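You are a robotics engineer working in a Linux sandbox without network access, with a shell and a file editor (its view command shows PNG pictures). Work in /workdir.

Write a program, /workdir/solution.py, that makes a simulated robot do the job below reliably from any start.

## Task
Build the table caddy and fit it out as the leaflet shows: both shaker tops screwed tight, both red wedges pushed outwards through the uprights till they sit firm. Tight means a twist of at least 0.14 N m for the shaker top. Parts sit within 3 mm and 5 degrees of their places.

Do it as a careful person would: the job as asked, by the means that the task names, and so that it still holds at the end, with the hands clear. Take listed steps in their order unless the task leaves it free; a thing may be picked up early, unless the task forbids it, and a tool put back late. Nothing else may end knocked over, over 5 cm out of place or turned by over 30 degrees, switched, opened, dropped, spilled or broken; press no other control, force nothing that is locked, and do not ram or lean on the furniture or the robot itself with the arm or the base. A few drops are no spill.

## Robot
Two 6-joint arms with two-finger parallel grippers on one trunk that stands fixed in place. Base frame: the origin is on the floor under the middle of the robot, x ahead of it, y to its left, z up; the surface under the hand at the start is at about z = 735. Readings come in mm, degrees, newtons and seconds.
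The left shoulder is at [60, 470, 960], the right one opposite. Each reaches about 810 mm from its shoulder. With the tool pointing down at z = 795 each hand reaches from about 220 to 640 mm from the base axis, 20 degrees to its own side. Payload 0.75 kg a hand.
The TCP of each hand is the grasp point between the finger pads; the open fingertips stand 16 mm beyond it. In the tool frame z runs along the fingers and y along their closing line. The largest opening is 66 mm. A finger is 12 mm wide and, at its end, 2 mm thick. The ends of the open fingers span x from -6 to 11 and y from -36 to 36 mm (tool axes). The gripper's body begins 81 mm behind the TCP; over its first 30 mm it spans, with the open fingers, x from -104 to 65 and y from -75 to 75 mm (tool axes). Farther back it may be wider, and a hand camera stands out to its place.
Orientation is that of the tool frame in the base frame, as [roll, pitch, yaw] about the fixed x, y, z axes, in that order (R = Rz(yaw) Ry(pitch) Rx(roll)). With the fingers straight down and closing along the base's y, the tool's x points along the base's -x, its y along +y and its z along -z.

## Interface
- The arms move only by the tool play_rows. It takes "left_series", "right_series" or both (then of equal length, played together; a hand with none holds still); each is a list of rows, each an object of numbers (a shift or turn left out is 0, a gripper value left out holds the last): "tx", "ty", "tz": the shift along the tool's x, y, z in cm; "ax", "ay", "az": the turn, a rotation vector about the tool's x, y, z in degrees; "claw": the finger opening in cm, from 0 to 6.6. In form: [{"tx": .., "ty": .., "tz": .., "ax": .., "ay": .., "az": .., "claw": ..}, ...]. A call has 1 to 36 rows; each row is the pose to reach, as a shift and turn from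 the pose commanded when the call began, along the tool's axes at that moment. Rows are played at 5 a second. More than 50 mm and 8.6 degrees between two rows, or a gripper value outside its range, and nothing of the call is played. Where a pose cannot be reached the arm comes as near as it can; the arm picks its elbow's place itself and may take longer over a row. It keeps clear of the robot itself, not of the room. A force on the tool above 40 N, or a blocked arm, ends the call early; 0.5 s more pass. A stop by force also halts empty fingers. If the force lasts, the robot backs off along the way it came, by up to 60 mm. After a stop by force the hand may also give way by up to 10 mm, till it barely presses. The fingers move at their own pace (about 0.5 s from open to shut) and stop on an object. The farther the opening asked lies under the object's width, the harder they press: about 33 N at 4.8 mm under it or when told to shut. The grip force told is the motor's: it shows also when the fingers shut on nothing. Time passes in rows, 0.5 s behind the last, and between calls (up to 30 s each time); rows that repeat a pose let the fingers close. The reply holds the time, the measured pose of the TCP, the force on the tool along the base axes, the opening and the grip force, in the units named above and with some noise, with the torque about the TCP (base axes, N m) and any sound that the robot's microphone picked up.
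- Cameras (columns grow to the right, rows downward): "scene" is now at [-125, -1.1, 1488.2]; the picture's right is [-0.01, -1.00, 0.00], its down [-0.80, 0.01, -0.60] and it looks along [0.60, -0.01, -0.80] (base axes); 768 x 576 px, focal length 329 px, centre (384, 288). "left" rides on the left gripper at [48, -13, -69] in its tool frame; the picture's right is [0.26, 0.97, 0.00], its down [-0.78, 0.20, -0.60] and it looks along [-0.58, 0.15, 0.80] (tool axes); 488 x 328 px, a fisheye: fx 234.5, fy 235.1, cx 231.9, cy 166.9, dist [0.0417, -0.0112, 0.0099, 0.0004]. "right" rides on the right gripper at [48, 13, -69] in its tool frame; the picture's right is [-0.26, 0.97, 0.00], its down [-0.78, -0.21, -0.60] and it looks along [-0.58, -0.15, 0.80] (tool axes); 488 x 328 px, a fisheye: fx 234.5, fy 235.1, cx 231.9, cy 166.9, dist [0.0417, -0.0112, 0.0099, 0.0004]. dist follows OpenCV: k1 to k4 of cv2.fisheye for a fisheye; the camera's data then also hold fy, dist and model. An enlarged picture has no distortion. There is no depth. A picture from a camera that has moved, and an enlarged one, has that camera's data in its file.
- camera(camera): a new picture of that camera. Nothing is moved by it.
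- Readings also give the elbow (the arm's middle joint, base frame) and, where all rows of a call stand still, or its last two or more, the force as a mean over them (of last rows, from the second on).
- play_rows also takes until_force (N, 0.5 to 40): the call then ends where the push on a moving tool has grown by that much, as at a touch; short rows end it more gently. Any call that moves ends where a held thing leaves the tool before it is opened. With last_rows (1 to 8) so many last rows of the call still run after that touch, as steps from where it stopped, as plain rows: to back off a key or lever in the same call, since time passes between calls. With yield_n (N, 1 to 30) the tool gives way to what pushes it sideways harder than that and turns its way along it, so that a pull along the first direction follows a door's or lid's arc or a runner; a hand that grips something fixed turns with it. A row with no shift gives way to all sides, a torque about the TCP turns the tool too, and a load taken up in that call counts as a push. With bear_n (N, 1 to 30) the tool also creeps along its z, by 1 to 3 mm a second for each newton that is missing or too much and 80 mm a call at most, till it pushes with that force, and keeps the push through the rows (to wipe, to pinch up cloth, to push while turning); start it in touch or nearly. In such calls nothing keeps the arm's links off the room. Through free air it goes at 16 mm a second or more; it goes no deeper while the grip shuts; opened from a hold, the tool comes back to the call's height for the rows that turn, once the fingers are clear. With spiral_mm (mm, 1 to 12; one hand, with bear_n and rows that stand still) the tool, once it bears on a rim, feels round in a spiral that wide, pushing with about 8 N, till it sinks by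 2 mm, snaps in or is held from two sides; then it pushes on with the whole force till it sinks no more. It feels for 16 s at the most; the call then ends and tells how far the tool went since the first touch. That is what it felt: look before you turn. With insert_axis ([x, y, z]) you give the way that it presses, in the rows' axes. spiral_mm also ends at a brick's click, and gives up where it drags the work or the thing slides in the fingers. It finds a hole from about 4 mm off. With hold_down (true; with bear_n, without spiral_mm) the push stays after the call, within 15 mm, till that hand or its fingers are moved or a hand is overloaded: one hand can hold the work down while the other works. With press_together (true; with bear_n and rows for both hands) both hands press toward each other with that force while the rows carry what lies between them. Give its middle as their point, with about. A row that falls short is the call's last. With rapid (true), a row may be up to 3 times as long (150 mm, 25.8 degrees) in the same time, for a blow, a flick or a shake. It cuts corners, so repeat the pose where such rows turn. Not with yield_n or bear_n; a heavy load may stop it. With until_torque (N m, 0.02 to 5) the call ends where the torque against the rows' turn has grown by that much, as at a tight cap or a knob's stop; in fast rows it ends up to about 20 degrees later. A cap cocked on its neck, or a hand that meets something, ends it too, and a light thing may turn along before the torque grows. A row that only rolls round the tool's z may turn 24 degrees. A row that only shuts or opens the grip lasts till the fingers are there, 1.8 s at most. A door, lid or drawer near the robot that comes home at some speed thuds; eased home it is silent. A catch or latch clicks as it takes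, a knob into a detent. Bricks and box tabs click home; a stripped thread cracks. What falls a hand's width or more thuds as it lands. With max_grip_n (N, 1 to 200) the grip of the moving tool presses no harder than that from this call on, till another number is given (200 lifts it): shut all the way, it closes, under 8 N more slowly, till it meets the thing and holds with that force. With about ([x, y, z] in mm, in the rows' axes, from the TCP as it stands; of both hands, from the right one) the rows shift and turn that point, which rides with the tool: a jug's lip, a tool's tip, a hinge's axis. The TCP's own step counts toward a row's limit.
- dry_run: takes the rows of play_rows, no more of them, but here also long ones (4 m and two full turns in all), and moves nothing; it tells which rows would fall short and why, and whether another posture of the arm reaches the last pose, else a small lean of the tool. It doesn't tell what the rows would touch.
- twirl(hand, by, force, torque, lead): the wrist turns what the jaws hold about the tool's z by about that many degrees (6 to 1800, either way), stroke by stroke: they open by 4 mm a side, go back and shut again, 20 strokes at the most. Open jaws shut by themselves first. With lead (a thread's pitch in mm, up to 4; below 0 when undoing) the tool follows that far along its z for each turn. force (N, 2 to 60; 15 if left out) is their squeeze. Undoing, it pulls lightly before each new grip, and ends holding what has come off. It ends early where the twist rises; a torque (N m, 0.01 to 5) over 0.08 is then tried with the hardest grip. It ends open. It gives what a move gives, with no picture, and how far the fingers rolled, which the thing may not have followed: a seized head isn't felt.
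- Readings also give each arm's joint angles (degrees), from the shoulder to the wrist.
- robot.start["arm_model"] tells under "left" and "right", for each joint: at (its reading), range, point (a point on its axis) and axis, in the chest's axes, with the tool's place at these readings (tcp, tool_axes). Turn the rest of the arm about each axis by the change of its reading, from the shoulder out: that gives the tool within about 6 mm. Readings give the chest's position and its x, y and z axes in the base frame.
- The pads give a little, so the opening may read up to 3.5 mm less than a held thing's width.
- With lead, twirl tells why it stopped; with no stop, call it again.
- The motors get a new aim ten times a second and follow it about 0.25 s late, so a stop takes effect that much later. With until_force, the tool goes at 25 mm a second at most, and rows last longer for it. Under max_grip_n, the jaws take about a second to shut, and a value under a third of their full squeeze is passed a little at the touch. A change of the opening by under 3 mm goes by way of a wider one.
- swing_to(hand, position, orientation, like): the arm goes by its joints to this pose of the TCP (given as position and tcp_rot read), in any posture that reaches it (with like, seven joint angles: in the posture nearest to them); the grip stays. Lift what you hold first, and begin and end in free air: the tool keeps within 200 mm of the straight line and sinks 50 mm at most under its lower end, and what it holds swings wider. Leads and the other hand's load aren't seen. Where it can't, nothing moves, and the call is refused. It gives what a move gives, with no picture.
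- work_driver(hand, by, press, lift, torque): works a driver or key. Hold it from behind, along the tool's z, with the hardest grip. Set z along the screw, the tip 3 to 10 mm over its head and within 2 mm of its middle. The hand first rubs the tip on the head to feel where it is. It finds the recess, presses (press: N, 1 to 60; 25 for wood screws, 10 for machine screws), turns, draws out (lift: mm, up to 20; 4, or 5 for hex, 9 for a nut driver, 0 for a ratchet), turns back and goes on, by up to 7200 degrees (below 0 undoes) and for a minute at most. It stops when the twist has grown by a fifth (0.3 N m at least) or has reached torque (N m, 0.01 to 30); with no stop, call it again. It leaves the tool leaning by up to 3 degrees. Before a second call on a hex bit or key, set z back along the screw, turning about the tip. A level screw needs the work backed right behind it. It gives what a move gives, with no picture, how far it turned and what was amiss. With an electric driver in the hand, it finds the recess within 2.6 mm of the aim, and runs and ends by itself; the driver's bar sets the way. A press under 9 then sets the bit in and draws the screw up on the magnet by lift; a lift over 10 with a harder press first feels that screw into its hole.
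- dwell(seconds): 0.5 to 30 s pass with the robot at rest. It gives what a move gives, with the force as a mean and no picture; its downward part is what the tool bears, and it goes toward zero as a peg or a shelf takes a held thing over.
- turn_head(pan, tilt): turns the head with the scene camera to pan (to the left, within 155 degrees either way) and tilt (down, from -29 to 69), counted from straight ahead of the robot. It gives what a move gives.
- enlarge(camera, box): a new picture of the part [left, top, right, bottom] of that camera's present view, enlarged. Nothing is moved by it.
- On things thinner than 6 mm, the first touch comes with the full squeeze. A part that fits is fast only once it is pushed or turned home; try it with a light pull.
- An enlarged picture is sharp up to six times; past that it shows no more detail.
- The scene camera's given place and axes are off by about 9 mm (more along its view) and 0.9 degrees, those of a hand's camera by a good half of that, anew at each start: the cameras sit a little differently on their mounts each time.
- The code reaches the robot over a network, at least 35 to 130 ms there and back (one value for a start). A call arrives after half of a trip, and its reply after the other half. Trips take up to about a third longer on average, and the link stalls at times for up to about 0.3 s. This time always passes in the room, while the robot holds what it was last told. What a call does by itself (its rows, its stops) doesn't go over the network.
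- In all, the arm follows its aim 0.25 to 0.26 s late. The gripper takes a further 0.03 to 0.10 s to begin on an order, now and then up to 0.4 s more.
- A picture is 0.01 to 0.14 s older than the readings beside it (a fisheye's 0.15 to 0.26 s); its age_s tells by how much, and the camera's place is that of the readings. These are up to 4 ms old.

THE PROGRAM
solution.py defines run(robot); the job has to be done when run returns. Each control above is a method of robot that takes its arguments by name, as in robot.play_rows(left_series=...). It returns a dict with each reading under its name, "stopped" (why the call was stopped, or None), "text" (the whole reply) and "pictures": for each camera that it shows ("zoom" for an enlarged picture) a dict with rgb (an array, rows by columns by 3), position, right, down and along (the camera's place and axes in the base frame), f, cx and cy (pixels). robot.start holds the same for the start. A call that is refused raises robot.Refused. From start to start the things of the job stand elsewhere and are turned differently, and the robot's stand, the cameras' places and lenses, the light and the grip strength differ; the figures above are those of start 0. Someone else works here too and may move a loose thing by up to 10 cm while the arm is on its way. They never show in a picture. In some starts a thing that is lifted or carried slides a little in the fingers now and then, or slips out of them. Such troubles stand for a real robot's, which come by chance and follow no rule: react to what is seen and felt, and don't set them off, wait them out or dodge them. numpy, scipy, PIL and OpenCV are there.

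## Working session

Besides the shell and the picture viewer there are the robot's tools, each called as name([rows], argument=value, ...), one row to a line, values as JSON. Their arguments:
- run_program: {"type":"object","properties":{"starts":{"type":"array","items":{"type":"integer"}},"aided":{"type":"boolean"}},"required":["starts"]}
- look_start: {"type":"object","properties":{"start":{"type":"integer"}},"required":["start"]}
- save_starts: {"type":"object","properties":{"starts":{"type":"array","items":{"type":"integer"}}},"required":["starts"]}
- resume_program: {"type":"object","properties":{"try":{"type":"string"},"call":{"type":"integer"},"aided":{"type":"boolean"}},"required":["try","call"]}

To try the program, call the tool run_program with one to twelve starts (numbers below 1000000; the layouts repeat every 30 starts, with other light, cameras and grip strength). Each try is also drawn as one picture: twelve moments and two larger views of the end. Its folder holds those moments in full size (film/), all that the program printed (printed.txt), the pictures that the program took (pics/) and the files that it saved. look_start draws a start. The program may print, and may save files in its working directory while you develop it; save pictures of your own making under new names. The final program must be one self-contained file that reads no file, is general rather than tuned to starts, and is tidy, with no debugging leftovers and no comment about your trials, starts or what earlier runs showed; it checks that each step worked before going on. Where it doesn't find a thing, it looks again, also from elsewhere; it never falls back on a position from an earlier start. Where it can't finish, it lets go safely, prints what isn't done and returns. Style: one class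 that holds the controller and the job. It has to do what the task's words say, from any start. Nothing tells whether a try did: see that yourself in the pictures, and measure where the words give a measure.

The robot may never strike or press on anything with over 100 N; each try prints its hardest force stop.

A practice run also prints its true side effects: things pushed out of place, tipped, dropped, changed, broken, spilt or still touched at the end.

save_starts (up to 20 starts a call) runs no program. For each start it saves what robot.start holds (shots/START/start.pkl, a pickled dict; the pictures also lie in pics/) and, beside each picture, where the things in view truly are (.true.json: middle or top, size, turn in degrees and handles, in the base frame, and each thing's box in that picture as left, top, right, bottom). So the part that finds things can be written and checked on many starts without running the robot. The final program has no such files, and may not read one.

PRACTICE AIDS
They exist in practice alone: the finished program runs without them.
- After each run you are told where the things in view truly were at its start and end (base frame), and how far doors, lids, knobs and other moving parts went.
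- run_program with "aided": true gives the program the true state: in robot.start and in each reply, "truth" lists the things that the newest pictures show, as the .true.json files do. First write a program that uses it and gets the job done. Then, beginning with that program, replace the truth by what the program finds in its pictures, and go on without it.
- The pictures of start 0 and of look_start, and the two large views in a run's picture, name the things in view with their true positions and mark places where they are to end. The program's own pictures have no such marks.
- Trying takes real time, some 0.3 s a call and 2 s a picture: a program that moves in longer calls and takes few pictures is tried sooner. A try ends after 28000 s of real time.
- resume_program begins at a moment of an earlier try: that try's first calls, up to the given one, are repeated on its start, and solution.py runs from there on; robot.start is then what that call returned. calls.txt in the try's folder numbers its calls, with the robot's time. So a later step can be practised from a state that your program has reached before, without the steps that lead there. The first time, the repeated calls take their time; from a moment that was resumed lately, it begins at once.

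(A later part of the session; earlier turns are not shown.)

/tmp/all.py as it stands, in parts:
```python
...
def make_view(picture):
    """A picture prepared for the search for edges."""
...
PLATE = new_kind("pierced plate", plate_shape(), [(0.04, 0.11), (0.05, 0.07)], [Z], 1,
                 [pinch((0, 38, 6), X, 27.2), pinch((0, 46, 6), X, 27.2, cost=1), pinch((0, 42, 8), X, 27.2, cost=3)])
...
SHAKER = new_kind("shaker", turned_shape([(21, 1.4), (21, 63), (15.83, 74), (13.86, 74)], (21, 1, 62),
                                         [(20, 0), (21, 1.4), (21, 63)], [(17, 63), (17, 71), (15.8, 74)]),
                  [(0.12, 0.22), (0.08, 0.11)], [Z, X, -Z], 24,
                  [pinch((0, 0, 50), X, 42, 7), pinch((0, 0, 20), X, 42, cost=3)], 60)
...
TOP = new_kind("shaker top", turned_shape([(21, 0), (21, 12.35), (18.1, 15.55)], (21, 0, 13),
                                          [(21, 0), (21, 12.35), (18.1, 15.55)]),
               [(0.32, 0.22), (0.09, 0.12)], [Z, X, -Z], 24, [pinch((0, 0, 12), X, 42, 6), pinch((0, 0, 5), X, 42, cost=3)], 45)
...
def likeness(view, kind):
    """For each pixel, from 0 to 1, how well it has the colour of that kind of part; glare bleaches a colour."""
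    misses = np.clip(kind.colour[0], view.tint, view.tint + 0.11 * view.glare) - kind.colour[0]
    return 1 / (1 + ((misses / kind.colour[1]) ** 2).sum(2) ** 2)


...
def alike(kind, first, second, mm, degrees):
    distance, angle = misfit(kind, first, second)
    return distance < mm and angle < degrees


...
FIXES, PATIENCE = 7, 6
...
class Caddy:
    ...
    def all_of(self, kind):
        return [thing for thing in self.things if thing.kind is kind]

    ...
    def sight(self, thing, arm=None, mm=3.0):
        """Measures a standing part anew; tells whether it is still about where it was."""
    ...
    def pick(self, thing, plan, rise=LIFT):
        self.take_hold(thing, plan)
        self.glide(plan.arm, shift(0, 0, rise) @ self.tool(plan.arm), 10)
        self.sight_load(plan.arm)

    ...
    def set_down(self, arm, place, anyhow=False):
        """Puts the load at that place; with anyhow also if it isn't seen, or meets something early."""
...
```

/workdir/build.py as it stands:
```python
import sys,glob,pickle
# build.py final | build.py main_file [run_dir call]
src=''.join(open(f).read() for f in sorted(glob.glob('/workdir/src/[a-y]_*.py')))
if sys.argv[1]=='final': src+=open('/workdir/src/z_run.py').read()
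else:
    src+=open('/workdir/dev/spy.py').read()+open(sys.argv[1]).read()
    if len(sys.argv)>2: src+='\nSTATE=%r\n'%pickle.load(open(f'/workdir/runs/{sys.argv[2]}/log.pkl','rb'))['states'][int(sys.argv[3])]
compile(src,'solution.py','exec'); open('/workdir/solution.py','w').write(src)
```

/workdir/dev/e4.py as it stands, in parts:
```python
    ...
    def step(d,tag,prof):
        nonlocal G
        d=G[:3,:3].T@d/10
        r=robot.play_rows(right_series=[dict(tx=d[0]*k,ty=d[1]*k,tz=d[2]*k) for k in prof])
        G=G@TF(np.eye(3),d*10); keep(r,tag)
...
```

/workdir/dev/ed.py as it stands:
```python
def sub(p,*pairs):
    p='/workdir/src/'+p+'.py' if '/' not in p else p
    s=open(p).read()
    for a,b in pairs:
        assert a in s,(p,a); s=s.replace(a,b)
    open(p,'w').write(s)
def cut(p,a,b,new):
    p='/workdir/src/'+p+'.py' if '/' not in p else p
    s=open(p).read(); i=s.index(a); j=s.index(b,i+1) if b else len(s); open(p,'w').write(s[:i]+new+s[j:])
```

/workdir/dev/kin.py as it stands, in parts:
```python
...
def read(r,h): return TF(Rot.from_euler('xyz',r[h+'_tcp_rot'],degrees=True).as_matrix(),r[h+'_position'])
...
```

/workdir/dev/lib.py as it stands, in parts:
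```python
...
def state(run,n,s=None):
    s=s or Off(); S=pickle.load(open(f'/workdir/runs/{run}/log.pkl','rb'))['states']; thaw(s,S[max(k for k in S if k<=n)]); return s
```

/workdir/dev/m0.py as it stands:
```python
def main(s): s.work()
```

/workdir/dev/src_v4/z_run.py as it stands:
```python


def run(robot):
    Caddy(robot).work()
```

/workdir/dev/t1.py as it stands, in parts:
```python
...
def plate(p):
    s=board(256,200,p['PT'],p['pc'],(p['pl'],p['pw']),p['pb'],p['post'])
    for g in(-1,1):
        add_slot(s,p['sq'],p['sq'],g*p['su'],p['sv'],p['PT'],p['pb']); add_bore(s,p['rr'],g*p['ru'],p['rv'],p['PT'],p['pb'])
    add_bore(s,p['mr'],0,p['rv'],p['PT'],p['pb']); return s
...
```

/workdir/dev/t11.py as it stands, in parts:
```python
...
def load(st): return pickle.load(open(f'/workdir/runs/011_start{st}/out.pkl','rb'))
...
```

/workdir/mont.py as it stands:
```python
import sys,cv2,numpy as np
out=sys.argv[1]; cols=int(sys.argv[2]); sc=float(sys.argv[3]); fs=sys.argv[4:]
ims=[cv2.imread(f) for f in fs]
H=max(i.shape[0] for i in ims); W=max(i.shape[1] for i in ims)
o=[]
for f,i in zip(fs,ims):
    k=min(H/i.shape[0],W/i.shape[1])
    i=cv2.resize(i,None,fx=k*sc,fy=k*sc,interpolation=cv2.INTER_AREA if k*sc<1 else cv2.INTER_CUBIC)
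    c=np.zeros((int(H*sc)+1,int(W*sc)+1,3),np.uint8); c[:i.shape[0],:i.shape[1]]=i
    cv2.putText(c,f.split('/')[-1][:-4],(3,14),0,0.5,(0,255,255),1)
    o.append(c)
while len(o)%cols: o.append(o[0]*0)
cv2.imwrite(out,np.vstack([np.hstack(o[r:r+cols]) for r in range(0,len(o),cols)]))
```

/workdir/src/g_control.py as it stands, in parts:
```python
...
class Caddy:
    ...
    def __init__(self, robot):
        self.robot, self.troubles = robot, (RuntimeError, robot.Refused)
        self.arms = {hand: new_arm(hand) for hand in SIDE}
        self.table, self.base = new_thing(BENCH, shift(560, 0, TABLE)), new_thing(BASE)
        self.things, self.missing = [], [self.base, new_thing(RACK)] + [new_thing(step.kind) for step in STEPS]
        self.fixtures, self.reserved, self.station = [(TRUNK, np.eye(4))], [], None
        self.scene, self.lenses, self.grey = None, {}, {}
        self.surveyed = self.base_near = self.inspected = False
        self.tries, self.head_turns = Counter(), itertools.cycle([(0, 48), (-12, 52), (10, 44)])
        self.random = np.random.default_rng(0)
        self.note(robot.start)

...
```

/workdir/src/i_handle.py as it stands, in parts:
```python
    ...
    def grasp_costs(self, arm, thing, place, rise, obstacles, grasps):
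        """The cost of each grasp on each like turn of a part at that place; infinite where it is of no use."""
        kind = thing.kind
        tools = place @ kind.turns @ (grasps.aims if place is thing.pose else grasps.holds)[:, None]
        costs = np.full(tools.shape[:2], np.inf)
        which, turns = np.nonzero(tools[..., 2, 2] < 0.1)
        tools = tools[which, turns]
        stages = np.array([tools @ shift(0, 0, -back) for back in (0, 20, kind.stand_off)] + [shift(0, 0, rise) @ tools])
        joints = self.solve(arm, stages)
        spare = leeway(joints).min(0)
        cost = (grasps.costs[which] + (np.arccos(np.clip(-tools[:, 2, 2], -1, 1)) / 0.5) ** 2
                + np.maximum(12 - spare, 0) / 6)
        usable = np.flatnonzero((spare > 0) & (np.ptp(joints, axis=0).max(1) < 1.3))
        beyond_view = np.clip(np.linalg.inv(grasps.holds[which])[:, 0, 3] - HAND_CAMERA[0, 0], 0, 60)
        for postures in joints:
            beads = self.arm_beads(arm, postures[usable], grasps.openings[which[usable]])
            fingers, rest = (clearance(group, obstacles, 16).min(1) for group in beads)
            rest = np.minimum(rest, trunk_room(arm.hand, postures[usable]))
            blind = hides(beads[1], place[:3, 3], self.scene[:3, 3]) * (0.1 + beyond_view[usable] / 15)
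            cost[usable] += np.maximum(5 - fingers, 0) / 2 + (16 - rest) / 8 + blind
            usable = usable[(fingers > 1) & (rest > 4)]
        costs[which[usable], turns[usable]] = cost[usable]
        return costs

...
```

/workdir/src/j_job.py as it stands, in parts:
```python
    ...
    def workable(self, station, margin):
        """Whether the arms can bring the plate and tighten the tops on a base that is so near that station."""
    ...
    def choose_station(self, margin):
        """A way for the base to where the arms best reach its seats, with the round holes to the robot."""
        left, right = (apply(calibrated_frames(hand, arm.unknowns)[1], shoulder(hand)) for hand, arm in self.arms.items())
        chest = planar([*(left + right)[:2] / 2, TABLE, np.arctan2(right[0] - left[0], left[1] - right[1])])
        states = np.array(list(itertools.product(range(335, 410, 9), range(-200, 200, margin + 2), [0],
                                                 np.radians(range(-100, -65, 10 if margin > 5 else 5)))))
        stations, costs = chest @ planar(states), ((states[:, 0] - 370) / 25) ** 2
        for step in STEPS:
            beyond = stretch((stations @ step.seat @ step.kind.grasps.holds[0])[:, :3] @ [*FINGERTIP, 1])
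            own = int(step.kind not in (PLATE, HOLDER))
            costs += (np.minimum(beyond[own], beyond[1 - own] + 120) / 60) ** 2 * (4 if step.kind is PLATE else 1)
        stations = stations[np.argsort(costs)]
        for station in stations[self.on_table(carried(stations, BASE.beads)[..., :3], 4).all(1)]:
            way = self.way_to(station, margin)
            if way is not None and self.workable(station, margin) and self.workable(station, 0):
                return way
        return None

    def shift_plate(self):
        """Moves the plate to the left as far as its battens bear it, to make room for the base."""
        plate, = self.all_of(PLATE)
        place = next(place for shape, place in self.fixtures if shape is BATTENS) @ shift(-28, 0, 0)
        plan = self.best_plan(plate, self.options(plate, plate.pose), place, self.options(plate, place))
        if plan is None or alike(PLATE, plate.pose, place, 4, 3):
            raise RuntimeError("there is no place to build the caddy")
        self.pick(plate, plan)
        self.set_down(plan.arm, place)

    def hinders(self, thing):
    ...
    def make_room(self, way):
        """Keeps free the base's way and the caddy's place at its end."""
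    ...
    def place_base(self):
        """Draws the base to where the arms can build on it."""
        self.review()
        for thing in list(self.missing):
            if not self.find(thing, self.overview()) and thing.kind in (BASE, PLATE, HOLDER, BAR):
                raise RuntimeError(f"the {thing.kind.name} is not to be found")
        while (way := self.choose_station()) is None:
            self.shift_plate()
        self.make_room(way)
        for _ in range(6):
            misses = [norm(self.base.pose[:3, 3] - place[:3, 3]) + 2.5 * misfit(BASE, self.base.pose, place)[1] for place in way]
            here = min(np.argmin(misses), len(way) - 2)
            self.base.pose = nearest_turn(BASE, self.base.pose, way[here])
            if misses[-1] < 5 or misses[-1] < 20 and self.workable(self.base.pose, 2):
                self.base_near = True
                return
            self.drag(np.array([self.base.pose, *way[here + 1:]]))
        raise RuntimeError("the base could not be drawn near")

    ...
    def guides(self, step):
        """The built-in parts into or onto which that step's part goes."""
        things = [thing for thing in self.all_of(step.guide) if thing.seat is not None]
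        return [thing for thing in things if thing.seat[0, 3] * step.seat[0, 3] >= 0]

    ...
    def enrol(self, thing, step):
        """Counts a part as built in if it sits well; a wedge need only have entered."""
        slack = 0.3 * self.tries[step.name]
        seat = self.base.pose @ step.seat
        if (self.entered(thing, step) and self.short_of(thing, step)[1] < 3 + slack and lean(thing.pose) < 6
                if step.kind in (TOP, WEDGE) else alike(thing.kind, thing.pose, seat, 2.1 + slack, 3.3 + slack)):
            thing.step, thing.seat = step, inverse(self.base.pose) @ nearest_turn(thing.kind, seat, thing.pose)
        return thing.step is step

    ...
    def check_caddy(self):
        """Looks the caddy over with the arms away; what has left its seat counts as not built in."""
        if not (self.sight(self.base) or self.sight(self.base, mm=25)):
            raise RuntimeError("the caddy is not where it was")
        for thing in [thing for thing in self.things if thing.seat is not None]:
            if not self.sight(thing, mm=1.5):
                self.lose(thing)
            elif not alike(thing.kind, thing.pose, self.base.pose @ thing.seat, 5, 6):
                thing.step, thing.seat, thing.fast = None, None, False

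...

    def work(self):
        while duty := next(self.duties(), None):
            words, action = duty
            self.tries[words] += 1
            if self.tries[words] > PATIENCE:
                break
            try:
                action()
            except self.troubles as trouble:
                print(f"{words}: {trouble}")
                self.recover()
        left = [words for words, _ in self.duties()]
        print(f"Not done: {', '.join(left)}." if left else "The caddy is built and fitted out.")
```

```bash
cd /workdir && cat > /tmp/e1.py <<'EOF'
exec(open('dev/ed.py').read())
sub('j_job',
('''        if plan is None or alike(PLATE, plate.pose, place, 4, 3):
            raise RuntimeError("there is no place to build the caddy")
        self.pick(plate, plan)
        self.set_down(plan.arm, place)
''','''        if plan and not alike(PLATE, plate.pose, place, 4, 3):
            self.pick(plate, plan)
            self.set_down(plan.arm, place)

    def plan_way(self):
        """The base's way to a station with as much to spare as can be had."""
        for margin in (8, 7, 5, 2, 0):
            if (way := self.choose_station(margin)) is not None:
                return way
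            self.shift_plate()
        raise RuntimeError("there is no place to build the caddy")
'''),
('''        while (way := self.choose_station()) is None:
            self.shift_plate()
        self.make_room(way)
        for _ in range(6):
''','''        way = self.plan_way()
        self.make_room(way)
        for drags in range(7):
'''),
("if misses[-1] < 5 or misses[-1] < 20 and self.workable(self.base.pose, 2):","if misses[-1] < 20 and self.workable(self.base.pose, 2 if misses[-1] > 5 and drags < 4 else 0):"),
("range(-200, 200, margin + 2), [0],","range(-200, 200, max(margin, 3) + 2), [0],"),
("slack = 0.3 * self.tries[step.name]","slack = 0.3 * self.attempt"),
('''            self.tries[words] += 1
            if self.tries[words] > PATIENCE:
''','''            self.attempt = attempts[words] = attempts[words] + 1
            if self.attempt > PATIENCE:
'''),
('''    def work(self):
''','''    def work(self):
        attempts = Counter()
'''),
('''        for thing in [thing for thing in self.things if thing.seat is not None]:
            if not self.sight(thing, mm=1.5):''','''        hidden = [shaker for top in self.all_of(TOP) if top.step for shaker in self.guides(top.step)]
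        for thing in [thing for thing in self.things if thing.seat is not None and thing not in hidden]:
            if not self.sight(thing, mm=1.5):'''))
sub('g_control',("self.tries, self.head_turns = Counter(), itertools","self.attempt, self.head_turns = 1, itertools"))
sub('i_handle',("np.flatnonzero((spare > 0) &","np.flatnonzero((spare > max(1 - self.attempt, -4)) &"))
EOF
python3 /tmp/e1.py; grep -n "tries" src/*.py dev/*.py | head; grep -n "def leeway" -A12 src/d_arm.py; ./show.sh 034_start37 492 700 150 | grep -E "shaker m|!!|>>" | head -50
```

```text
src/e_parts.py:87:def new_steps(kind, x, y, z, guide, entries, way=Z, stop=-2):
src/e_parts.py:90:                   guide=guide, entries=entries, way=np.array(way), stop=stop)
src/i_handle.py:34:        seat, entry = station @ step.seat, shift(step.entries[0] * step.way)
src/j_job.py:157:        return (-12 < distance < max(step.entries[0] - 12, step.entries[0] / 2 + 1) and aside < 9
src/j_job.py:161:        """Threads the load past each of its entries and on to its seat."""
src/j_job.py:170:        for entry in step.entries:
src/j_job.py:171:            if entry != step.entries[0] and not past(entry + 12):
src/j_job.py:224:            self.travel(plan.arm, shift(0, 0, LIFT - 6) @ self.in_line(step, seat, step.entries[0] + 6) @ inverse(plan.arm.grip))
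dev/m5.py:11:    st=STEPS[9]; st.seat=shift(0,0,7)@st.seat; st.entries=[4]
dev/m9.py:36:        st.seat=shift(0,0,7)@st.seat; st.entries=[4]
52:def leeway(joints):
53-    """Degrees left to the nearest joint limit."""
54-    return np.degrees(np.minimum(joints - JOINT_RANGE[:, 0], JOINT_RANGE[:, 1] - joints).min(-1))
55-
56-
57-def droop(hand, joints, force=(0, 0, 0)):
58-    """How far the joints must be aimed beyond a posture to bear the arm's weight and push with that force."""
59-    *chain, tool = links(hand, joints)
60-    points = np.array(chain)[:, :3, 3]
61-    axes = np.array([link[:3, axis] for link, axis in zip(chain, JOINT_AXES)])
62-    torques = (np.cross(apply(tool, FINGERTIP) - points, force) * axes).sum(1) / 1000
63-    for centre, mass, count in ((0.2 * points[1] + 0.8 * points[2], 0.8, 2), (points[2:4].mean(0), 0.75, 3),
64-                                (apply(tool, [-12, 0, -110]), 0.8, 6)):
[492] measure [sr] m0.35 n195 s4.8 T [1.5 -0.7 1.3 0 0 0] | shaker m0.32 n187 [3.7 -1.2 4.4 -2.7 -2.2 0.1]
[492] measure [sr] m0.41 n189 s3.5 T [1.2 -0.3 1 0 0 0] | shaker m0.38 n182 [2.8 -0.8 5.4 -1.4 -2.2 0.1]
[492] measure [sr] m0.39 n187 s3.1 T [1.1 -0.1 0.9 0 0.1 0] | shaker m0.37 n179 [2.8 -0.8 5.4 -1.6 -2.2 0.4]
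[492] >> recover
[492] !! the shaker is not seen in the fingers [installpicksight_load]
[493] >> release right
[503] >> install left shaker
[506] measure [sss] m0.24 n350 s8.4 0.1s | shaker m0.24 n350 [5.3 -2.3 0.6 -1.5 -2.6 0]
[507] measure [s] m0.17 n173 s2.0 0.1s | shaker m0.17 n173 [5.5 -1.7 1 -0.1 -0.6 0]
[507] measure [s] m1.00 n175 s6.8 0.0s | shaker m1.00 n175 [-18.2 7.4 -29 -0.1 0 0]
[511] measure [s] m0.43 n171 s1.2 0.1s | shaker m0.43 n171 [-3 -0.1 -0.1 0 0 0]
[511] >> find shaker
[512] measure [s] m0.84 n163 s0.9 0.3s | shaker m0.84 n163 [0.5 -1.8 0.1 0 0 -1.6]
[512] measure [s] m0.84 n108 s1.4 0.1s | shaker m0.84 n108 [1 -0.5 0 0 -0.1 2.9]
[512] measure [s] m0.84 n163 s0.5 0.1s | shaker m0.84 n163 [-0.2 -0.1 0.1 0 0 -0.2]
[512] measure [s] m0.84 n108 s0.8 0.1s | shaker m0.84 n108 [-0.1 0.4 0 0 -0.1 -0.7]
[513] measure [s] m0.47 n152 s1.9 0.1s | shaker m0.47 n152 [0.3 -0.2 1.6 -2.3 0 0.4]
[513] measure [s] m0.39 n110 s2.6 0.0s | shaker m0.39 n110 [-5.5 5 -0.5 -0.3 -1.5 0]
[513] measure [s] m0.46 n151 s2.1 0.0s | shaker m0.46 n151 [-0.2 -0.5 1.1 -2.5 0 0]
[513] measure [s] m0.36 n109 s1.7 0.0s | shaker m0.36 n109 [-1.5 2.8 -0.6 -0.5 -1.7 0]
[514] measure [s] m0.52 n152 s0.7 0.1s | shaker m0.52 n152 [-0.4 -0.7 0 0 0 1.1]
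[514] measure [s] m0.41 n104 s1.4 0.0s | shaker m0.41 n104 [2.9 3.3 0.1 0 0 2.6]
[514] measure [s] m0.31 n109 s0.2 0.1s | shaker m0.31 n109 [0.1 0.2 0 0 0 0]
[515] measure [s] m0.90 n163 s0.7 0.1s | shaker m0.90 n163 [-1.5 -1.3 3.8 2.5 1.1 -1.6]
[515] measure [s] m0.82 n108 s1.1 0.0s | shaker m0.82 n108 [-0.7 -0.5 2.1 2.2 -2.3 4]
[515] measure [s] m0.90 n163 s0.4 0.0s | shaker m0.90 n163 [-2.2 0.4 3.8 -1.8 -0.8 -0.2]
[515] measure [s] m0.83 n109 s0.4 0.0s | shaker m0.83 n109 [-1.7 0.7 2.9 1.3 0.4 -0.7]
[516] measure [s] m0.45 n152 s1.0 0.1s | shaker m0.45 n152 [-8 1.1 9.7 -2.8 1.3 -0.4]
[516] measure [s] m0.38 n110 s3.0 0.0s | shaker m0.38 n110 [-6.9 5.9 -1.1 -10.7 -3.6 -1.5]
[516] measure [s] m0.26 n104 s2.5 0.0s | shaker m0.26 n104 [-7.7 0 7.2 -9 11.8 -8.8]
[516] measure [s] m0.35 n109 s2.8 0.1s | shaker m0.35 n109 [-6 3.7 6 -10.3 1.5 9]
[517] measure [s] m0.38 n106 s2.3 0.1s | shaker m0.38 n106 [-12 -10.8 10.4 -7.6 9.5 0.2]
[517] measure [s] m0.41 n104 s1.6 0.0s | shaker m0.41 n104 [-1 -0.2 3.3 -3.2 3.7 2.1]
[517] measure [s] m0.13 n110 s2.0 0.0s | shaker m0.13 n110 [-5.7 -7.6 1 6.2 -3 -7.7]
[518] measure [s] m0.08 n166 s2.5 0.1s | shaker m0.08 n166 [12.9 3.1 2.4 0 1.5 7.2]
[518] measure [s] m0.22 n167 s6.5 0.1s | shaker m0.22 n167 [-24.3 -40.9 -4.7 3.5 -1.4 0.4]
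[518] measure [s] m0.22 n171 s4.7 0.0s | shaker m0.22 n171 [4.6 -11 7.4 7.7 -8.3 -17.3]
[518] measure [s] m0.22 n170 s4.9 0.0s | shaker m0.22 n170 [13 -13 8 8.7 -9.2 -14.9]
[518] measure [s] m0.23 n162 s5.6 0.1s | shaker m0.23 n162 [-22.8 -29.3 -0.8 4.8 4.3 18.7]
[518] measure [s] m0.12 n170 s4.0 0.1s | shaker m0.12 n170 [-19.2 -5.5 1.4 4.1 -5.3 -8.1]
[518] measure [s] m0.13 n169 s3.2 0.1s | shaker m0.13 n169 [-15.1 -6.4 3.5 6.2 -2.3 -2.6]
[518] measure [s] m0.13 n167 s4.7 0.0s | shaker m0.13 n167 [-1 -31.4 0 3.5 -5.9 -5.2]
[518] measure [s] m0.13 n169 s5.0 0.0s | shaker m0.13 n169 [3.4 -32.1 3.2 6 -4.7 -7.1]
[518] measure [s] m0.15 n170 s4.9 0.0s | shaker m0.15 n170 [1.8 -38.7 2.8 -0.4 -2.4 -6.4]
[518] measure [s] m0.09 n134 s2.2 0.0s | shaker m0.09 n134 [12.4 12.8 1.5 1 -0.5 -4]
[521] measure [r] m0.20 n121 s2.0 0.1s | shaker m0.20 n121 [-2 4.3 0.2 -0.6 1.4 0]
[521] measure [r] m0.74 n122 s2.4 0.0s | shaker m0.74 n122 [-6.5 -0.5 -1.1 0 -1.1 0.1]
[521] measure [r] m0.70 n75 s2.3 0.0s | shaker m0.70 n75 [-0.8 0.4 -3.8 0 1.1 0.5]
[521] measure [r] m0.64 n119 s2.2 0.0s | shaker m0.64 n119 [-1.7 -4.1 -0.3 0 1.4 -0.9]
[521] measure [r] m0.29 n47 s2.7 0.0s | shaker m0.29 n47 [4.1 -0.1 0.4 -2.6 1.2 0]
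```

```bash
cd /workdir && cat dev/spy.py; cat dev/m11.py
```

```text
# ================================================================ development harness
import time, pickle, traceback, os, io, sys
def _refs(): return {**{k:v for k,v in globals().items() if k.isupper() and isinstance(v,Record)},**{'S%d'%i:v for i,v in enumerate(STEPS)},**{k+'.shape':v.shape for k,v in globals().items() if k.isupper() and isinstance(v,Record) and hasattr(v,'shape')}}
def freeze(s):
    ids={id(v):k for k,v in _refs().items()}; f=io.BytesIO()
    class P(pickle.Pickler):
        def persistent_id(p,o): return ids.get(id(o))
    d={k:v for k,v in vars(s).items() if k not in ('robot','troubles','reply','servo','states','t0','events') and not callable(v)}
    d['lenses']={k:Record(focal=v.focal,centre=v.centre,bend=v.bend,size=v.size) for k,v in s.lenses.items()}
    P(f).dump(d); return f.getvalue()
def thaw(s,b):
    R=_refs()
    class U(pickle.Unpickler):
        def persistent_load(u,k): return R[k]
    vars(s).update(U(io.BytesIO(b)).load())
    for h,a in s.arms.items(): vars(a).update({**vars(new_arm(h)),**vars(a)})
    for t in s.things+s.missing: vars(t).update({**vars(new_thing(None)),**vars(t)})
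np.set_printoptions(precision=2,suppress=True,linewidth=200)
KN={'caddy base':BASE,'pierced plate':PLATE,'handle bar':BAR,'dark upright':UPRIGHT,'lacquered holder':HOLDER,'red wedge':WEDGE,'spice shaker':SHAKER,'shaker top':TOP,'toothpick pot':POT}
ALLK={k.name:k for k in [*KN.values(),RACK,BENCH]}
U6=np.array([1,1,1,57.3,57.3,57.3])
class Counted:
    def __init__(s,r): s.r=r; s.n=0; s.start=r.start; s.Refused=r.Refused; s.truth=None; s.t=0; s.wall=0
    def __getattr__(s,k):
        def f(**a):
            s.n+=1; t0=time.time(); r=getattr(s.r,k)(**a); s.wall+=time.time()-t0; s.t=r.get('t',s.t)
            if r.get('truth'): s.truth=r['truth']
            if r.get('stopped') or 'sound' in r['text'] or 'out of reach' in r['text']: s.spy.event(k,r['stopped'],'|',' '.join(l for l in r['text'].split('\n') if not l.startswith(('left_','right_','chest','head','t:')))[:400])
            return r
        return f
class Spy(Caddy):
    verbose=False
    def __init__(s,robot):
        super().__init__(Counted(robot)); s.t0=time.time(); s.servo=[]; os.makedirs('dbg',exist_ok=True); s.states={}; s.events=[]; s.robot.spy=s
    def log(s,*a): print('[%d %.0fs]'%(s.robot.n,s.robot.t),*a)
    def save(s): s.states[s.robot.n]=freeze(s)
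    def restore(s,b):
        thaw(s,b)
        s.note(s.robot.dwell(seconds=0.5))
    def note(s,r):
        if 'left_position' in r: super().note(r)
    def measure(s,views,doubts,arm=None,wide=True):
        t0=time.time(); r=super().measure(views,doubts,arm,wide)
        s.log('measure',[v.camera[0] for v in views],'m%.2f n%d s%.1f %.1fs'%(r.match,r.count,r.surprise,time.time()-t0),'tool %s'%(twist_between(r.tool.start,r.tool.pose)*U6).round(1) if arm else '',
              *['| %s m%.2f n%d %s'%(e.thing.kind.name,e.match,e.count,(twist_between(e.thing.pose,e.pose)*U6).round(1)) for e,(_,d) in zip(r.things,doubts) if d.shape[1] and e.count])
        ims=[]
        for v in views:
            im=v.rgb[:,:,::-1].copy()
            for g in r.sightings:
                if g.view is v and g.count:
                    for p,f in zip(project(v,local(g.camera.pose,apply(g.body.pose,g.points))),g.found): cv2.circle(im,(int(p[0]*16),int(p[1]*16)),12,(0,255,0) if f>0.5 else (255,0,255),-1,cv2.LINE_AA,4)
            ims.append(np.pad(im,((0,576-len(im)),(0,0),(0,0))))
        cv2.imwrite('dbg/%04d.jpg'%s.robot.n,np.hstack(ims),[1,85])
        return r
    def detect(s,t,*a,**k):
        r=super().detect(t,*a,**k); s.log('detect',t.kind.name,r and (centre_of(t).round(1),round(heading(t.pose),1),round(lean(t.pose)))); return r
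    def lose(s,t): s.event('LOST',t.kind.name); super().lose(t)
    def event(s,*a): s.log('!!',*a); s.events.append('%d %s'%(s.robot.n,' '.join(map(str,a))[:70]))
    def set_opening(s,arm,o):
        super().set_opening(arm,o)
        if o<46 and o!=14: s.log('  grip',o,'w',arm.width,'F',s.reply[arm.hand+'_grasp_force'])
    def recover(s):
        s.event(sys.exc_info()[1],[f.name for f in traceback.extract_tb(sys.exc_info()[2]) if f.name!='f'][2:]); s.truths(); super().recover()
    def enrol(s,t,st):
        r=super().enrol(t,st); s.log('enrol',st.name,r,np.round(misfit(t.kind,t.pose,s.base.pose@st.seat),1)); s.truths(t.kind.name.split()[-1]); return r
    def top_height(s,*a):
        h=super().top_height(*a); s.log('height %.1f'%h); s.truths('shaker'); return h
    def drive(s,arm,path,opening=None,free=True,forces=(0,0,0),**o):
        q0=arm.joints; p0=arm.bias.copy(); super().drive(arm,path,opening,free,forces,**o)
        e=twist_between(s.tool(arm,path[-1]),s.tool(arm))*U6
        s.servo.append(dict(n=s.robot.n,h=arm.hand,q0=q0,path=path,q=arm.joints,push=p0,way=arm.way.copy(),free=free,load=arm.load and arm.load.kind.name,F=s.reply[arm.hand+'_ft_force'],T=s.reply[arm.hand+'_ft_torque']))
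        if s.verbose or not free and len(path)!=2: s.log('  drive',arm.hand[0],len(path),'' if free else 'contact','err',e.round(1),'dq',np.degrees(arm.joints-path[-1]),'F',s.reply[arm.hand+'_ft_force'],'T',s.reply[arm.hand+'_ft_torque'],*(['oT',s.reply[s.other(arm).hand+'_ft_torque'][2]] if len(path)==1 else []),'w',arm.width)
    def truths(s,only=''):
        T=s.robot.camera(camera='scene').get('truth') or []
        for t in T:
            if t['name']=='caddy base': s.tb=shift(*t['centre'][:2],t['foot_top_z'][0])@turn(Z,t['yaw']-180*(np.sin(np.radians(t['yaw']))>0))
        s.T=T
        if T and hasattr(s,'tb'): s.log('TRUTH base',s.tb[:3,3],round(heading(s.tb)),*['| %s %s z%s y%d t%s'%(t['name'].split()[-1],local(s.tb,t['centre'])[:2].round(1),t['foot_top_z'][0]-735,(t['yaw']-heading(s.tb)+180)%360-180,t['tilt']) for t in T if t['name']!='caddy base' and only in t['name'] and norm(local(s.tb,t['centre'])[:2])<140])
        if s.base.pose is not None: s.log('SEEN',*['| %s %s t%.1f'%(t.kind.name.split()[-1],local(s.base.pose,t.pose[:3,3]).round(1),lean(t.pose)) for t in s.things if t.seat is not None and only in t.kind.name])
    def verdict(s):
        s.truths(); out=[]
        for st in STEPS if s.T else []:
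            want=s.tb@st.seat@shift(0,0,-5.7*(st.kind is TOP)); E=[]
            for t in s.T:
                if KN.get(t['name']) is st.kind:
                    p=shift(*t['centre'][:2],t['foot_top_z'][0])@turn(Z,t['yaw']); E.append((norm(p[:3,3]-want[:3,3]),max(misfit(st.kind,p,want)[1],t['tilt']),local(want,p[:3,3])[0]))
            e=min(E,default=(-1,-1,0)); out.append(st.kind.name.split()[-1][:2]+('%.1f'%e[0] if st.kind is not WEDGE else '%+.1f(%.1f)'%(e[2],e[0]))+('/%.0f'%e[1] if e[1]>1.5 else ''))
        return ' '.join(out)
    def finish(s):
        v=s.verdict(); s.log('wall %.0f robot %.0f'%(time.time()-s.t0,s.robot.wall)); pickle.dump(dict(servo=s.servo,states=s.states),open('log.pkl','wb'))
        print('\n'*3+' '*2500); print('EVENTS',' ; '.join(e[:60] for e in s.events if 'dropped' not in e)[:900]); print('END',next(s.duties(),['ok'])[0],v,'wall %.0f'%(time.time()-s.t0))
def traced(name):
    g=getattr(Spy,name)
    def f(s,*a,**k):
        s.save()
        s.log('>>',name,*[getattr(x,'hand',None) or getattr(x,'name',None) or x.kind.name for x in a if isinstance(x,Record) and (hasattr(x,'hand') or hasattr(x,'name') or hasattr(x,'kind'))])
        return g(s,*a,**k)
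    setattr(Spy,name,f)
for _n in 'survey calibrate place_base pick set_aside set_down drag install fit_in release recover screw run_down tighten drive_wedge inspect find rub'.split(): traced(_n)
def run(robot):
    s=Spy(robot)
    try:
        if 'STATE' in globals(): s.restore(STATE)
        main(s)
    except Exception: print(traceback.format_exc())
    s.save(); s.finish()
# rehearsal of drops: the harness lets go of loads on the way
def main(s):
    rs=np.random.default_rng(int(abs(s.robot.start['left_position'][0]*1000+s.robot.start['right_position'][1]*77))+SEED)
    todo=[STEPS[i].name for i in rs.choice(POOL,N,replace=False)]; s.log('sabotage',todo)
    cur=[None]; inst=s.install
    def install(st): cur[0]=st; inst(st); cur[0]=None
    s.install=install
    def screw(st): s.occupant(st).fast=True
    s.screw=screw
    trav=s.travel; drv=s.drive
    def travel(arm,goal,*a,**k):
        st=cur[0]
        if not(arm.load is not None and st and st.name in todo and arm.load.kind is st.kind): return trav(arm,goal,*a,**k)
        todo.remove(st.name)
        def drive(arm,path,*a,**k):
            s.drive=drv; n=rs.integers(1,len(path)+1); drv(arm,path[:n],*a,**k)
            s.event('DROP',st.name,'%d/%d'%(n,len(path)),local(s.base.pose,arm.load.pose[:3,3]).round())
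            s.set_opening(arm,arm.width+4); s.set_opening(arm,0); s.save(); raise RuntimeError('dropped')
        s.drive=drive
        try: trav(arm,goal,*a,**k)
        finally: s.drive=drv
    s.travel=travel
    s.work()
SEED,N,POOL=0,3,list(range(13))
```

```bash
cd /workdir && ls runs/034_start37/pics | grep -E "^0?5(0[89]|1[0-2])" ; python3 mont.py pics/m.png 2 0.7 runs/034_start37/pics/509_zoom.png runs/034_start37/dbg/0512.jpg runs/034_start37/dbg/0513.jpg runs/034_start37/dbg/0511.jpg
```

```text
508_zoom.json
508_zoom.png
509_zoom.json
509_zoom.png
510_zoom.json
510_zoom.png
511_zoom.json
511_zoom.png
512_zoom.json
512_zoom.png
```

View /workdir/pics/m.png

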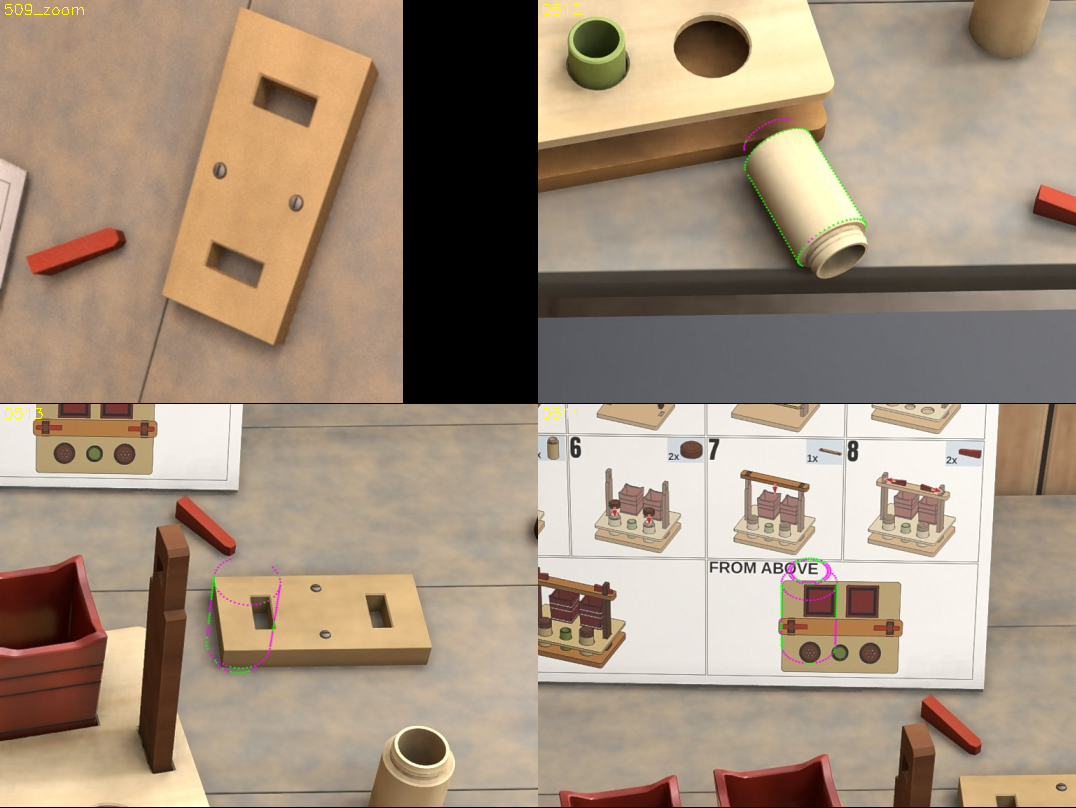

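```bash
cd /workdir && grep -n "def make_view" -A32 src/c_vision.py; grep -n "def turned_shape" -A28 src/b_shapes.py; grep -n "^def outline" -A45 src/b_shapes.py;  sed -n 510,516p runs/034_start37/calls.txt | cut -c1-150; grep -c -E "enlarge|camera" <(head -513 runs/034_start37/calls.txt); cat dev/tints.py
```

```text
11:def make_view(picture):
12-    """A picture prepared for the search for edges."""
13-    lab = cv2.cvtColor(picture["rgb"].astype(np.float32) / 255, cv2.COLOR_RGB2Lab)
14-    lab = cv2.GaussianBlur(lab, (0, 0), 0.8) * np.float32([1, 1.3, 1.3])
15-    smooth = cv2.GaussianBlur(picture["rgb"].astype(np.float32), (0, 0), 0.8)
16-    logs = np.log(smooth + 6)
17-    return Record(rgb=picture["rgb"], lab=lab, tint=logs[..., :2] - logs[..., 1:], distances=None,
18-                  glare=np.clip((smooth[..., :2] - 215) / 40, 0, 1) ** 2, size=np.array(lab.shape[1::-1]),
19-                  focal=np.array([picture["f"], picture.get("fy", picture["f"])]),
20-                  centre=np.array([picture["cx"], picture["cy"]]) - 0.5,
21-                  bend=picture.get("dist") if picture.get("model") == "fisheye" else None)
22-
23-
24-def project(view, points):
25-    """Pixels of points given in the camera's axes."""
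26-    if view.bend is None:
27-        return view.centre + view.focal * points[..., :2] / np.maximum(points[..., 2:], 1.0)
28-    radius = norm(points[..., :2])[..., None] + 1e-9
29-    angle = np.arctan2(radius, points[..., 2:])
30-    angle = angle * (1 + sum(k * angle ** (2 * i + 2) for i, k in enumerate(view.bend)))
31-    return view.centre + view.focal * points[..., :2] * angle / radius
32-
33-
34-def in_picture(view, pixels, border=3):
35-    return np.all((pixels > border) & (pixels < view.size - 1 - border), axis=-1)
36-
37-
38-def edge_distances(view):
39-    """For each edge direction, the distance from every pixel to such an edge."""
40-    if view.distances is None:
41-        gx = cv2.Sobel(view.lab, cv2.CV_32F, 1, 0, scale=0.125)
42-        gy = cv2.Sobel(view.lab, cv2.CV_32F, 0, 1, scale=0.125)
43-        xx, yy, xy = (gx * gx).sum(2), (gy * gy).sum(2), (gx * gy).sum(2)
93:def turned_shape(rings, barrel, *profiles):
94-    """A round part: its visible rings and the profiles of its pieces, as (radius, height)."""
95-    shape = new_shape()
96-    shape.barrels.append(barrel)
97-    for radius, z in rings:
98-        add_line(shape, circle(radius, z, sides=48), 9)
99-    for profile in profiles:
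100-        add_piece(shape, 1, *[circle(radius, z, sides=24) for radius, z in profile])
101-        radius = max(radius for radius, _ in profile)
102-        add_solid(shape, (-radius, radius), (-radius, radius), (profile[0][1], profile[-1][1]), radius)
103-    return shape
104-
105-
106-def slotted_shape(length, width, thickness, slot, bevel):
107-    shape = board_shape(length, width, thickness, slot, bevel)
108-    add_solid(shape, (slot[0] / 2 - POST, POST - slot[0] / 2), (-width / 2, width / 2), (0, thickness))
109-    for side in (-1, 1):
110-        add_solid(shape, (-length / 2, length / 2), (slot[1] / 2 * side, width / 2 * side), (0, thickness))
111-        add_solid(shape, ((POST + slot[0] / 2) * side, length / 2 * side), (-16, 16), (0, thickness))
112-    return shape
113-
114-
115-def plate_shape():
116-    shape = board_shape(256, 200, 8, (13.2, 35.2), 1.14)
117-    add_bore(shape, 16.9, 0, ROUND_ROW, 8, 1.14)
118-    add_solid(shape, (-128, 128), (-100, 24.6), (0, 8))
119-    add_solid(shape, (-128, 128), (89.4, 100), (0, 8))
120-    add_solid(shape, (-13.6, 13.6), (24, 90), (0, 8))
121-    for side in (-1, 1):
510 760.3 s enlarge
511 761.1 s enlarge
512 765.8 s enlarge
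513 766.1 s enlarge
514 766.5 s enlarge
515 771.1 s enlarge
516 771.5 s enlarge
285
exec(open('/workdir/dev/lib.py').read())
import re,warnings; warnings.simplefilter('ignore')
from PIL import Image
K=[PLATE,BASE,BAR,HOLDER,SHAKER,POT,TOP,WEDGE,UPRIGHT,RACK]
print(' '*12,*['%-17s'%('%s %s'%(k.name.split()[-1][:3],' '.join('%.2f'%v for v in k.colour[0]))) for k in K])
for run in sorted(sum([glob.glob('runs/'+a+'*') for a in sys.argv[1:]],[])):
    txt=open(run+'/printed.txt').read(); n=int(re.search(r'\[(\d+) \d+s\] >> calibrate',txt)[1]); s=state(run[5:],n)
    if not s.all_of(PLATE): s.things.append(new_thing(PLATE,shift(524.5,200.2,751)@turn(Z,-90)))
    views=[]
    for k in (8,9,10):
        p=json.load(open(run+'/pics/%03d_zoom.json'%k)); p['rgb']=np.array(Image.open(run+'/pics/%03d_zoom.png'%k).convert('RGB')); v=make_view(p); v.tint-=s.grey['scene']; views.append(v)
    out=[]
    for k in K:
        T=[];L=[]
        for t in s.all_of(k):
            for v in views:
                m=silhouettes(v,s.scene,[(k.shape,t.pose)])&~silhouettes(v,s.scene,s.screens(centre_of(t)[2],t)); T.append(v.tint[m]); L.append(likeness(v,k)[m])
        out.append('%5.2f %4.2f (%.2f)'%(*np.median(np.vstack(T),0),np.hstack(L).mean()) if T else '-'*17)
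    print('%-12s'%run[5:].replace('start',''),*out,s.grey['scene'])
```

```bash
cd /workdir && cat >> dev/lib.py <<'EOF'
def pic(run,call,s=None):
    """the picture taken by that call"""
    from PIL import Image
    L=open(f'/workdir/runs/{run}/calls.txt').read().split('\n')[:call]; k=sum('enlarge' in l or 'camera' in l for l in L)
    f=[x for x in glob.glob(f'/workdir/runs/{run}/pics/{k:03d}_*.json') if 'true' not in x][0]; p=json.load(open(f)); p['rgb']=np.array(Image.open(f[:-4]+'png').convert('RGB')); v=make_view(p); v.camera='scene'
    if s: v.tint-=s.grey['scene']
    return v
import warnings; warnings.simplefilter('ignore')
EOF
cat > /tmp/t1.py <<'EOF'
exec(open('/workdir/dev/lib.py').read())
s=state('034_start37',511); v=pic('034_start37',512,s)
print(v.size)
for x,y in ((380,290),(350,250),(400,310),(420,300),(345,300),(680,40),(100,150)): print(v.rgb[y,x],v.tint[y,x],likeness(v,SHAKER)[y,x])
cv2.imwrite('pics/m.png',np.hstack([v.rgb[...,::-1],np.dstack([likeness(v,SHAKER)*255]*3)]))
EOF
export OMP_NUM_THREADS=1; python3 /tmp/t1.py; grep -n "^def outline" -A32 src/*.py | cut -d- -f3-
```

```text
[488 488]
[22 14  9] [0.22 0.19] 0.2964199051754165
[31 23 13] [0.17 0.25] 0.8412263075392804
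[21 14  8] [0.21 0.21] 0.35667651426031716
[20 13  8] [0.2  0.18] 0.45679898841016114
[30 27 25] [ 0.02 -0.05] 0.018260677168780194
src/c_vision.py:107:def outline(shape, eye):
    """Points, directions and weights of the edges that an eye in the shape's frame sees."""
    rows = [shape.edges]
    for radius, low, high in shape.barrels:
        spread = np.arccos(min(radius / max(norm(eye[:2]), 1e-6), 1))
        heights = np.arange(low + 1, high - 0.5, 2.0)
        for angle in np.arctan2(eye[1], eye[0]) + np.array([spread, -spread]):
            side = np.tile([radius * np.cos(angle), radius * np.sin(angle), 0, 0, 0, 1, 1], (len(heights), 1))
            side[:, 2] = heights
            rows.append(side)
    rows = np.vstack(rows)
    rows = rows[solid_length(shape, rows[:, :3], eye) < 0.4]
    return rows[:, :3], rows[:, 3:6], rows[:, 6]


# ---------------------------------------------------------------- fitting

def spread(mm, degrees):
    """The doubt of a pose: its columns are twists of one standard deviation."""
    deviations = np.r_[np.broadcast_to(mm, 3), np.radians(np.broadcast_to(degrees, 3))]
    return np.diag(deviations)[:, deviations > 0]


def frame(start, doubt=np.zeros((6, 0)), pivot=None, carrier=None):
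    """A pose to be fitted. It also follows whatever its carrier is found to do."""
    return Record(start=start, pose=start, doubt=doubt, carrier=carrier,
                  pivot=start[:3, 3] if pivot is None else pivot)


def sighting(view, camera, shape, body, blockers=()):
    """A shape in a picture; camera and body are frames, blockers (shape, frame) pairs."""
    return Record(view=view, camera=camera, shape=shape, body=body, blockers=blockers,
                  count=0, match=0.0)

src/f_find.py:44:def outlines_round(shape, rest, across, above, random, sides=16):
    """A sample of the visible edges (points, and points further along) from each side."""
    samples = []
    for angle in np.arange(sides) * 2 * np.pi / sides:
        points, directions, weights = outline(shape, local(rest, [across * np.cos(angle), across * np.sin(angle), above]))
        chosen = random.choice(len(points), 120, p=weights ** 3 / (weights ** 3).sum())
        samples.append(apply(rest, np.vstack([points[chosen], points[chosen] + directions[chosen]])))
    return np.array(samples)


def propose(view, camera, kind, rest, known, level, allowed):
    """(score, pose) pairs at which a part lying so explains a patch of its colour and its edges."""
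    random, radius = np.random.default_rng(0), kind.shape.radius
    like, middle, eye = likeness(view, kind), apply(rest, kind.shape.centre), camera[:3, 3]
    patches = cv2.erode(((like > 0.55) & ~known).astype(np.uint8), np.ones((3, 3)))
    seeds = on_level(view, camera, np.argwhere(patches)[:, ::-1], level + middle[2])
    seeds = seeds[allowed(seeds)]
    seeds = seeds[np.unique(np.rint(seeds[:, :2] * 5 / radius) @ [1, 1e4], return_index=True)[1]]
    if not len(seeds):
        return []
    body = apply(rest, random.choice(kind.beads[:, :3], 60)) - middle
    half = np.abs(body).max(0)
    body = middle + np.vstack([body * (1 - np.minimum(2 / half, 0.5)), body * (1.08 + 5 / half)])
    inside, outside = np.where(known, 0.5, like), np.where(known, 0.6, like)
    sight = np.median(eye - seeds, axis=0)
    edges = outlines_round(kind.shape, rest, norm(sight[:2]), sight[2], random)

    def scores(states, blur=None):
        poses = inverse(camera) @ planar(states)
        pixels = project(view, carried(poses, body))
        shown = in_picture(view, pixels, 0)
        u, v = np.moveaxis(np.clip(np.rint(pixels), 0, view.size - 1).astype(int), -1, 0)
        score = (np.where(shown, inside[v, u], 0.4)[:, :60].mean(1)Traceback (most recent call last):
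  File "/tmp/t1.py", line 4, in <module>
    for x,y in ((380,290),(350,250),(400,310),(420,300),(345,300),(680,40),(100,150)): print(v.rgb[y,x],v.tint[y,x],likeness(v,SHAKER)[y,x])
                                                                                             ~~~~~^^^^^
IndexError: index 680 is out of bounds for axis 1 with size 488
```

```bash
cd /workdir && ls runs/034_start37/pics | head -12; head -12 runs/034_start37/calls.txt; ls runs/034_start37/pics/*.png | wc -l;  grep -c -E "enlarge|camera" runs/034_start37/calls.txt; tail -2 runs/034_start37/calls.txt; ls runs/034_start37/pics | sort -n | tail -2
```

```text
000_left.json
000_left.png
000_right.json
000_right.png
000_scene.json
000_scene.png
001_left.json
001_left.png
002_right.json
002_right.png
007_scene.json
007_scene.png
1 0.1 s camera
2 0.2 s camera
3 2.9 s swing_to
4 5.5 s swing_to
5 6.6 s turn_head
6 6.7 s camera
7 6.8 s enlarge
8 6.9 s enlarge
9 7.0 s enlarge
10 7.7 s enlarge
11 8.4 s enlarge
12 10.4 s enlarge
533
530
828 1241.1 s enlarge
829 1241.6 s camera
879_scene.json
879_scene.png
```

```bash
cd /workdir && python3 - <<'EOF'
exec(open('dev/ed.py').read())
sub('/workdir/dev/lib.py',("""f=[x for x in glob.glob(f'/workdir/runs/{run}/pics/{k:03d}_*.json') if 'true' not in x][0];""","""f=sorted(glob.glob(f'/workdir/runs/{run}/pics/*.png'),key=lambda x:int(x.split('/')[-1].split('_')[0]))[k+2][:-3]+'json';"""))
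EOF
export OMP_NUM_THREADS=1; python3 /tmp/t1.py
```

```text
[768 576]
[254 230 187] [0.01 0.09] 0.43141073532953134
[242 215 176] [0.03 0.08] 0.21639719483122885
[255 237 191] [-0.02  0.09] 0.6122670434897619
[255 255 203] [-0.08  0.11] 0.3382252002267095
[134 113  85] [0.08 0.15] 0.6678220161021073
[156 124  89] [0.13 0.2 ] 0.9973823551404755
[240 209 164] [0.05 0.12] 0.508011180541705[ WARN:0@0.558] global loadsave.cpp:1063 imwrite_ Unsupported depth image for selected encoder is fallbacked to CV_8U.
```

```bash
cd /workdir && export OMP_NUM_THREADS=1; (timeout 500 python3 dev/fake.py "range(0,8)" > /tmp/f1 & timeout 500 python3 dev/fake.py "range(8,16)" > /tmp/f2; wait); cat /tmp/f1 /tmp/f2 | cut -c1-70 ; grep -c FAIL /tmp/f1 /tmp/f2; python3 build.py dev/m0.py
```

```text
/tmp/f1:0
/tmp/f2:0
Traceback (most recent call last):
  File "/workdir/dev/fake.py", line 33, in <module>
    try: c.work()
         ~~~~~~^^
  File "/tmp/all.py", line 2342, in work
    action()
    ~~~~~~^^
  File "/tmp/all.py", line 2001, in place_base
    way = self.plan_way()
  File "/tmp/all.py", line 1949, in plan_way
    if (way := self.choose_station(margin)) is not None:
               ~~~~~~~~~~~~~~~~~~~^^^^^^^^
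TypeError: Fake.choose_station() takes 1 positional argument but 2 were given
Traceback (most recent call last):
  File "/workdir/dev/fake.py", line 33, in <module>
    try: c.work()
         ~~~~~~^^
  File "/tmp/all.py", line 2342, in work
    action()
    ~~~~~~^^
  File "/tmp/all.py", line 2001, in place_base
    way = self.plan_way()
  File "/tmp/all.py", line 1949, in plan_way
    if (way := self.choose_station(margin)) is not None:
               ~~~~~~~~~~~~~~~~~~~^^^^^^^^
TypeError: Fake.choose_station() takes 1 positional argument but 2 were given
```

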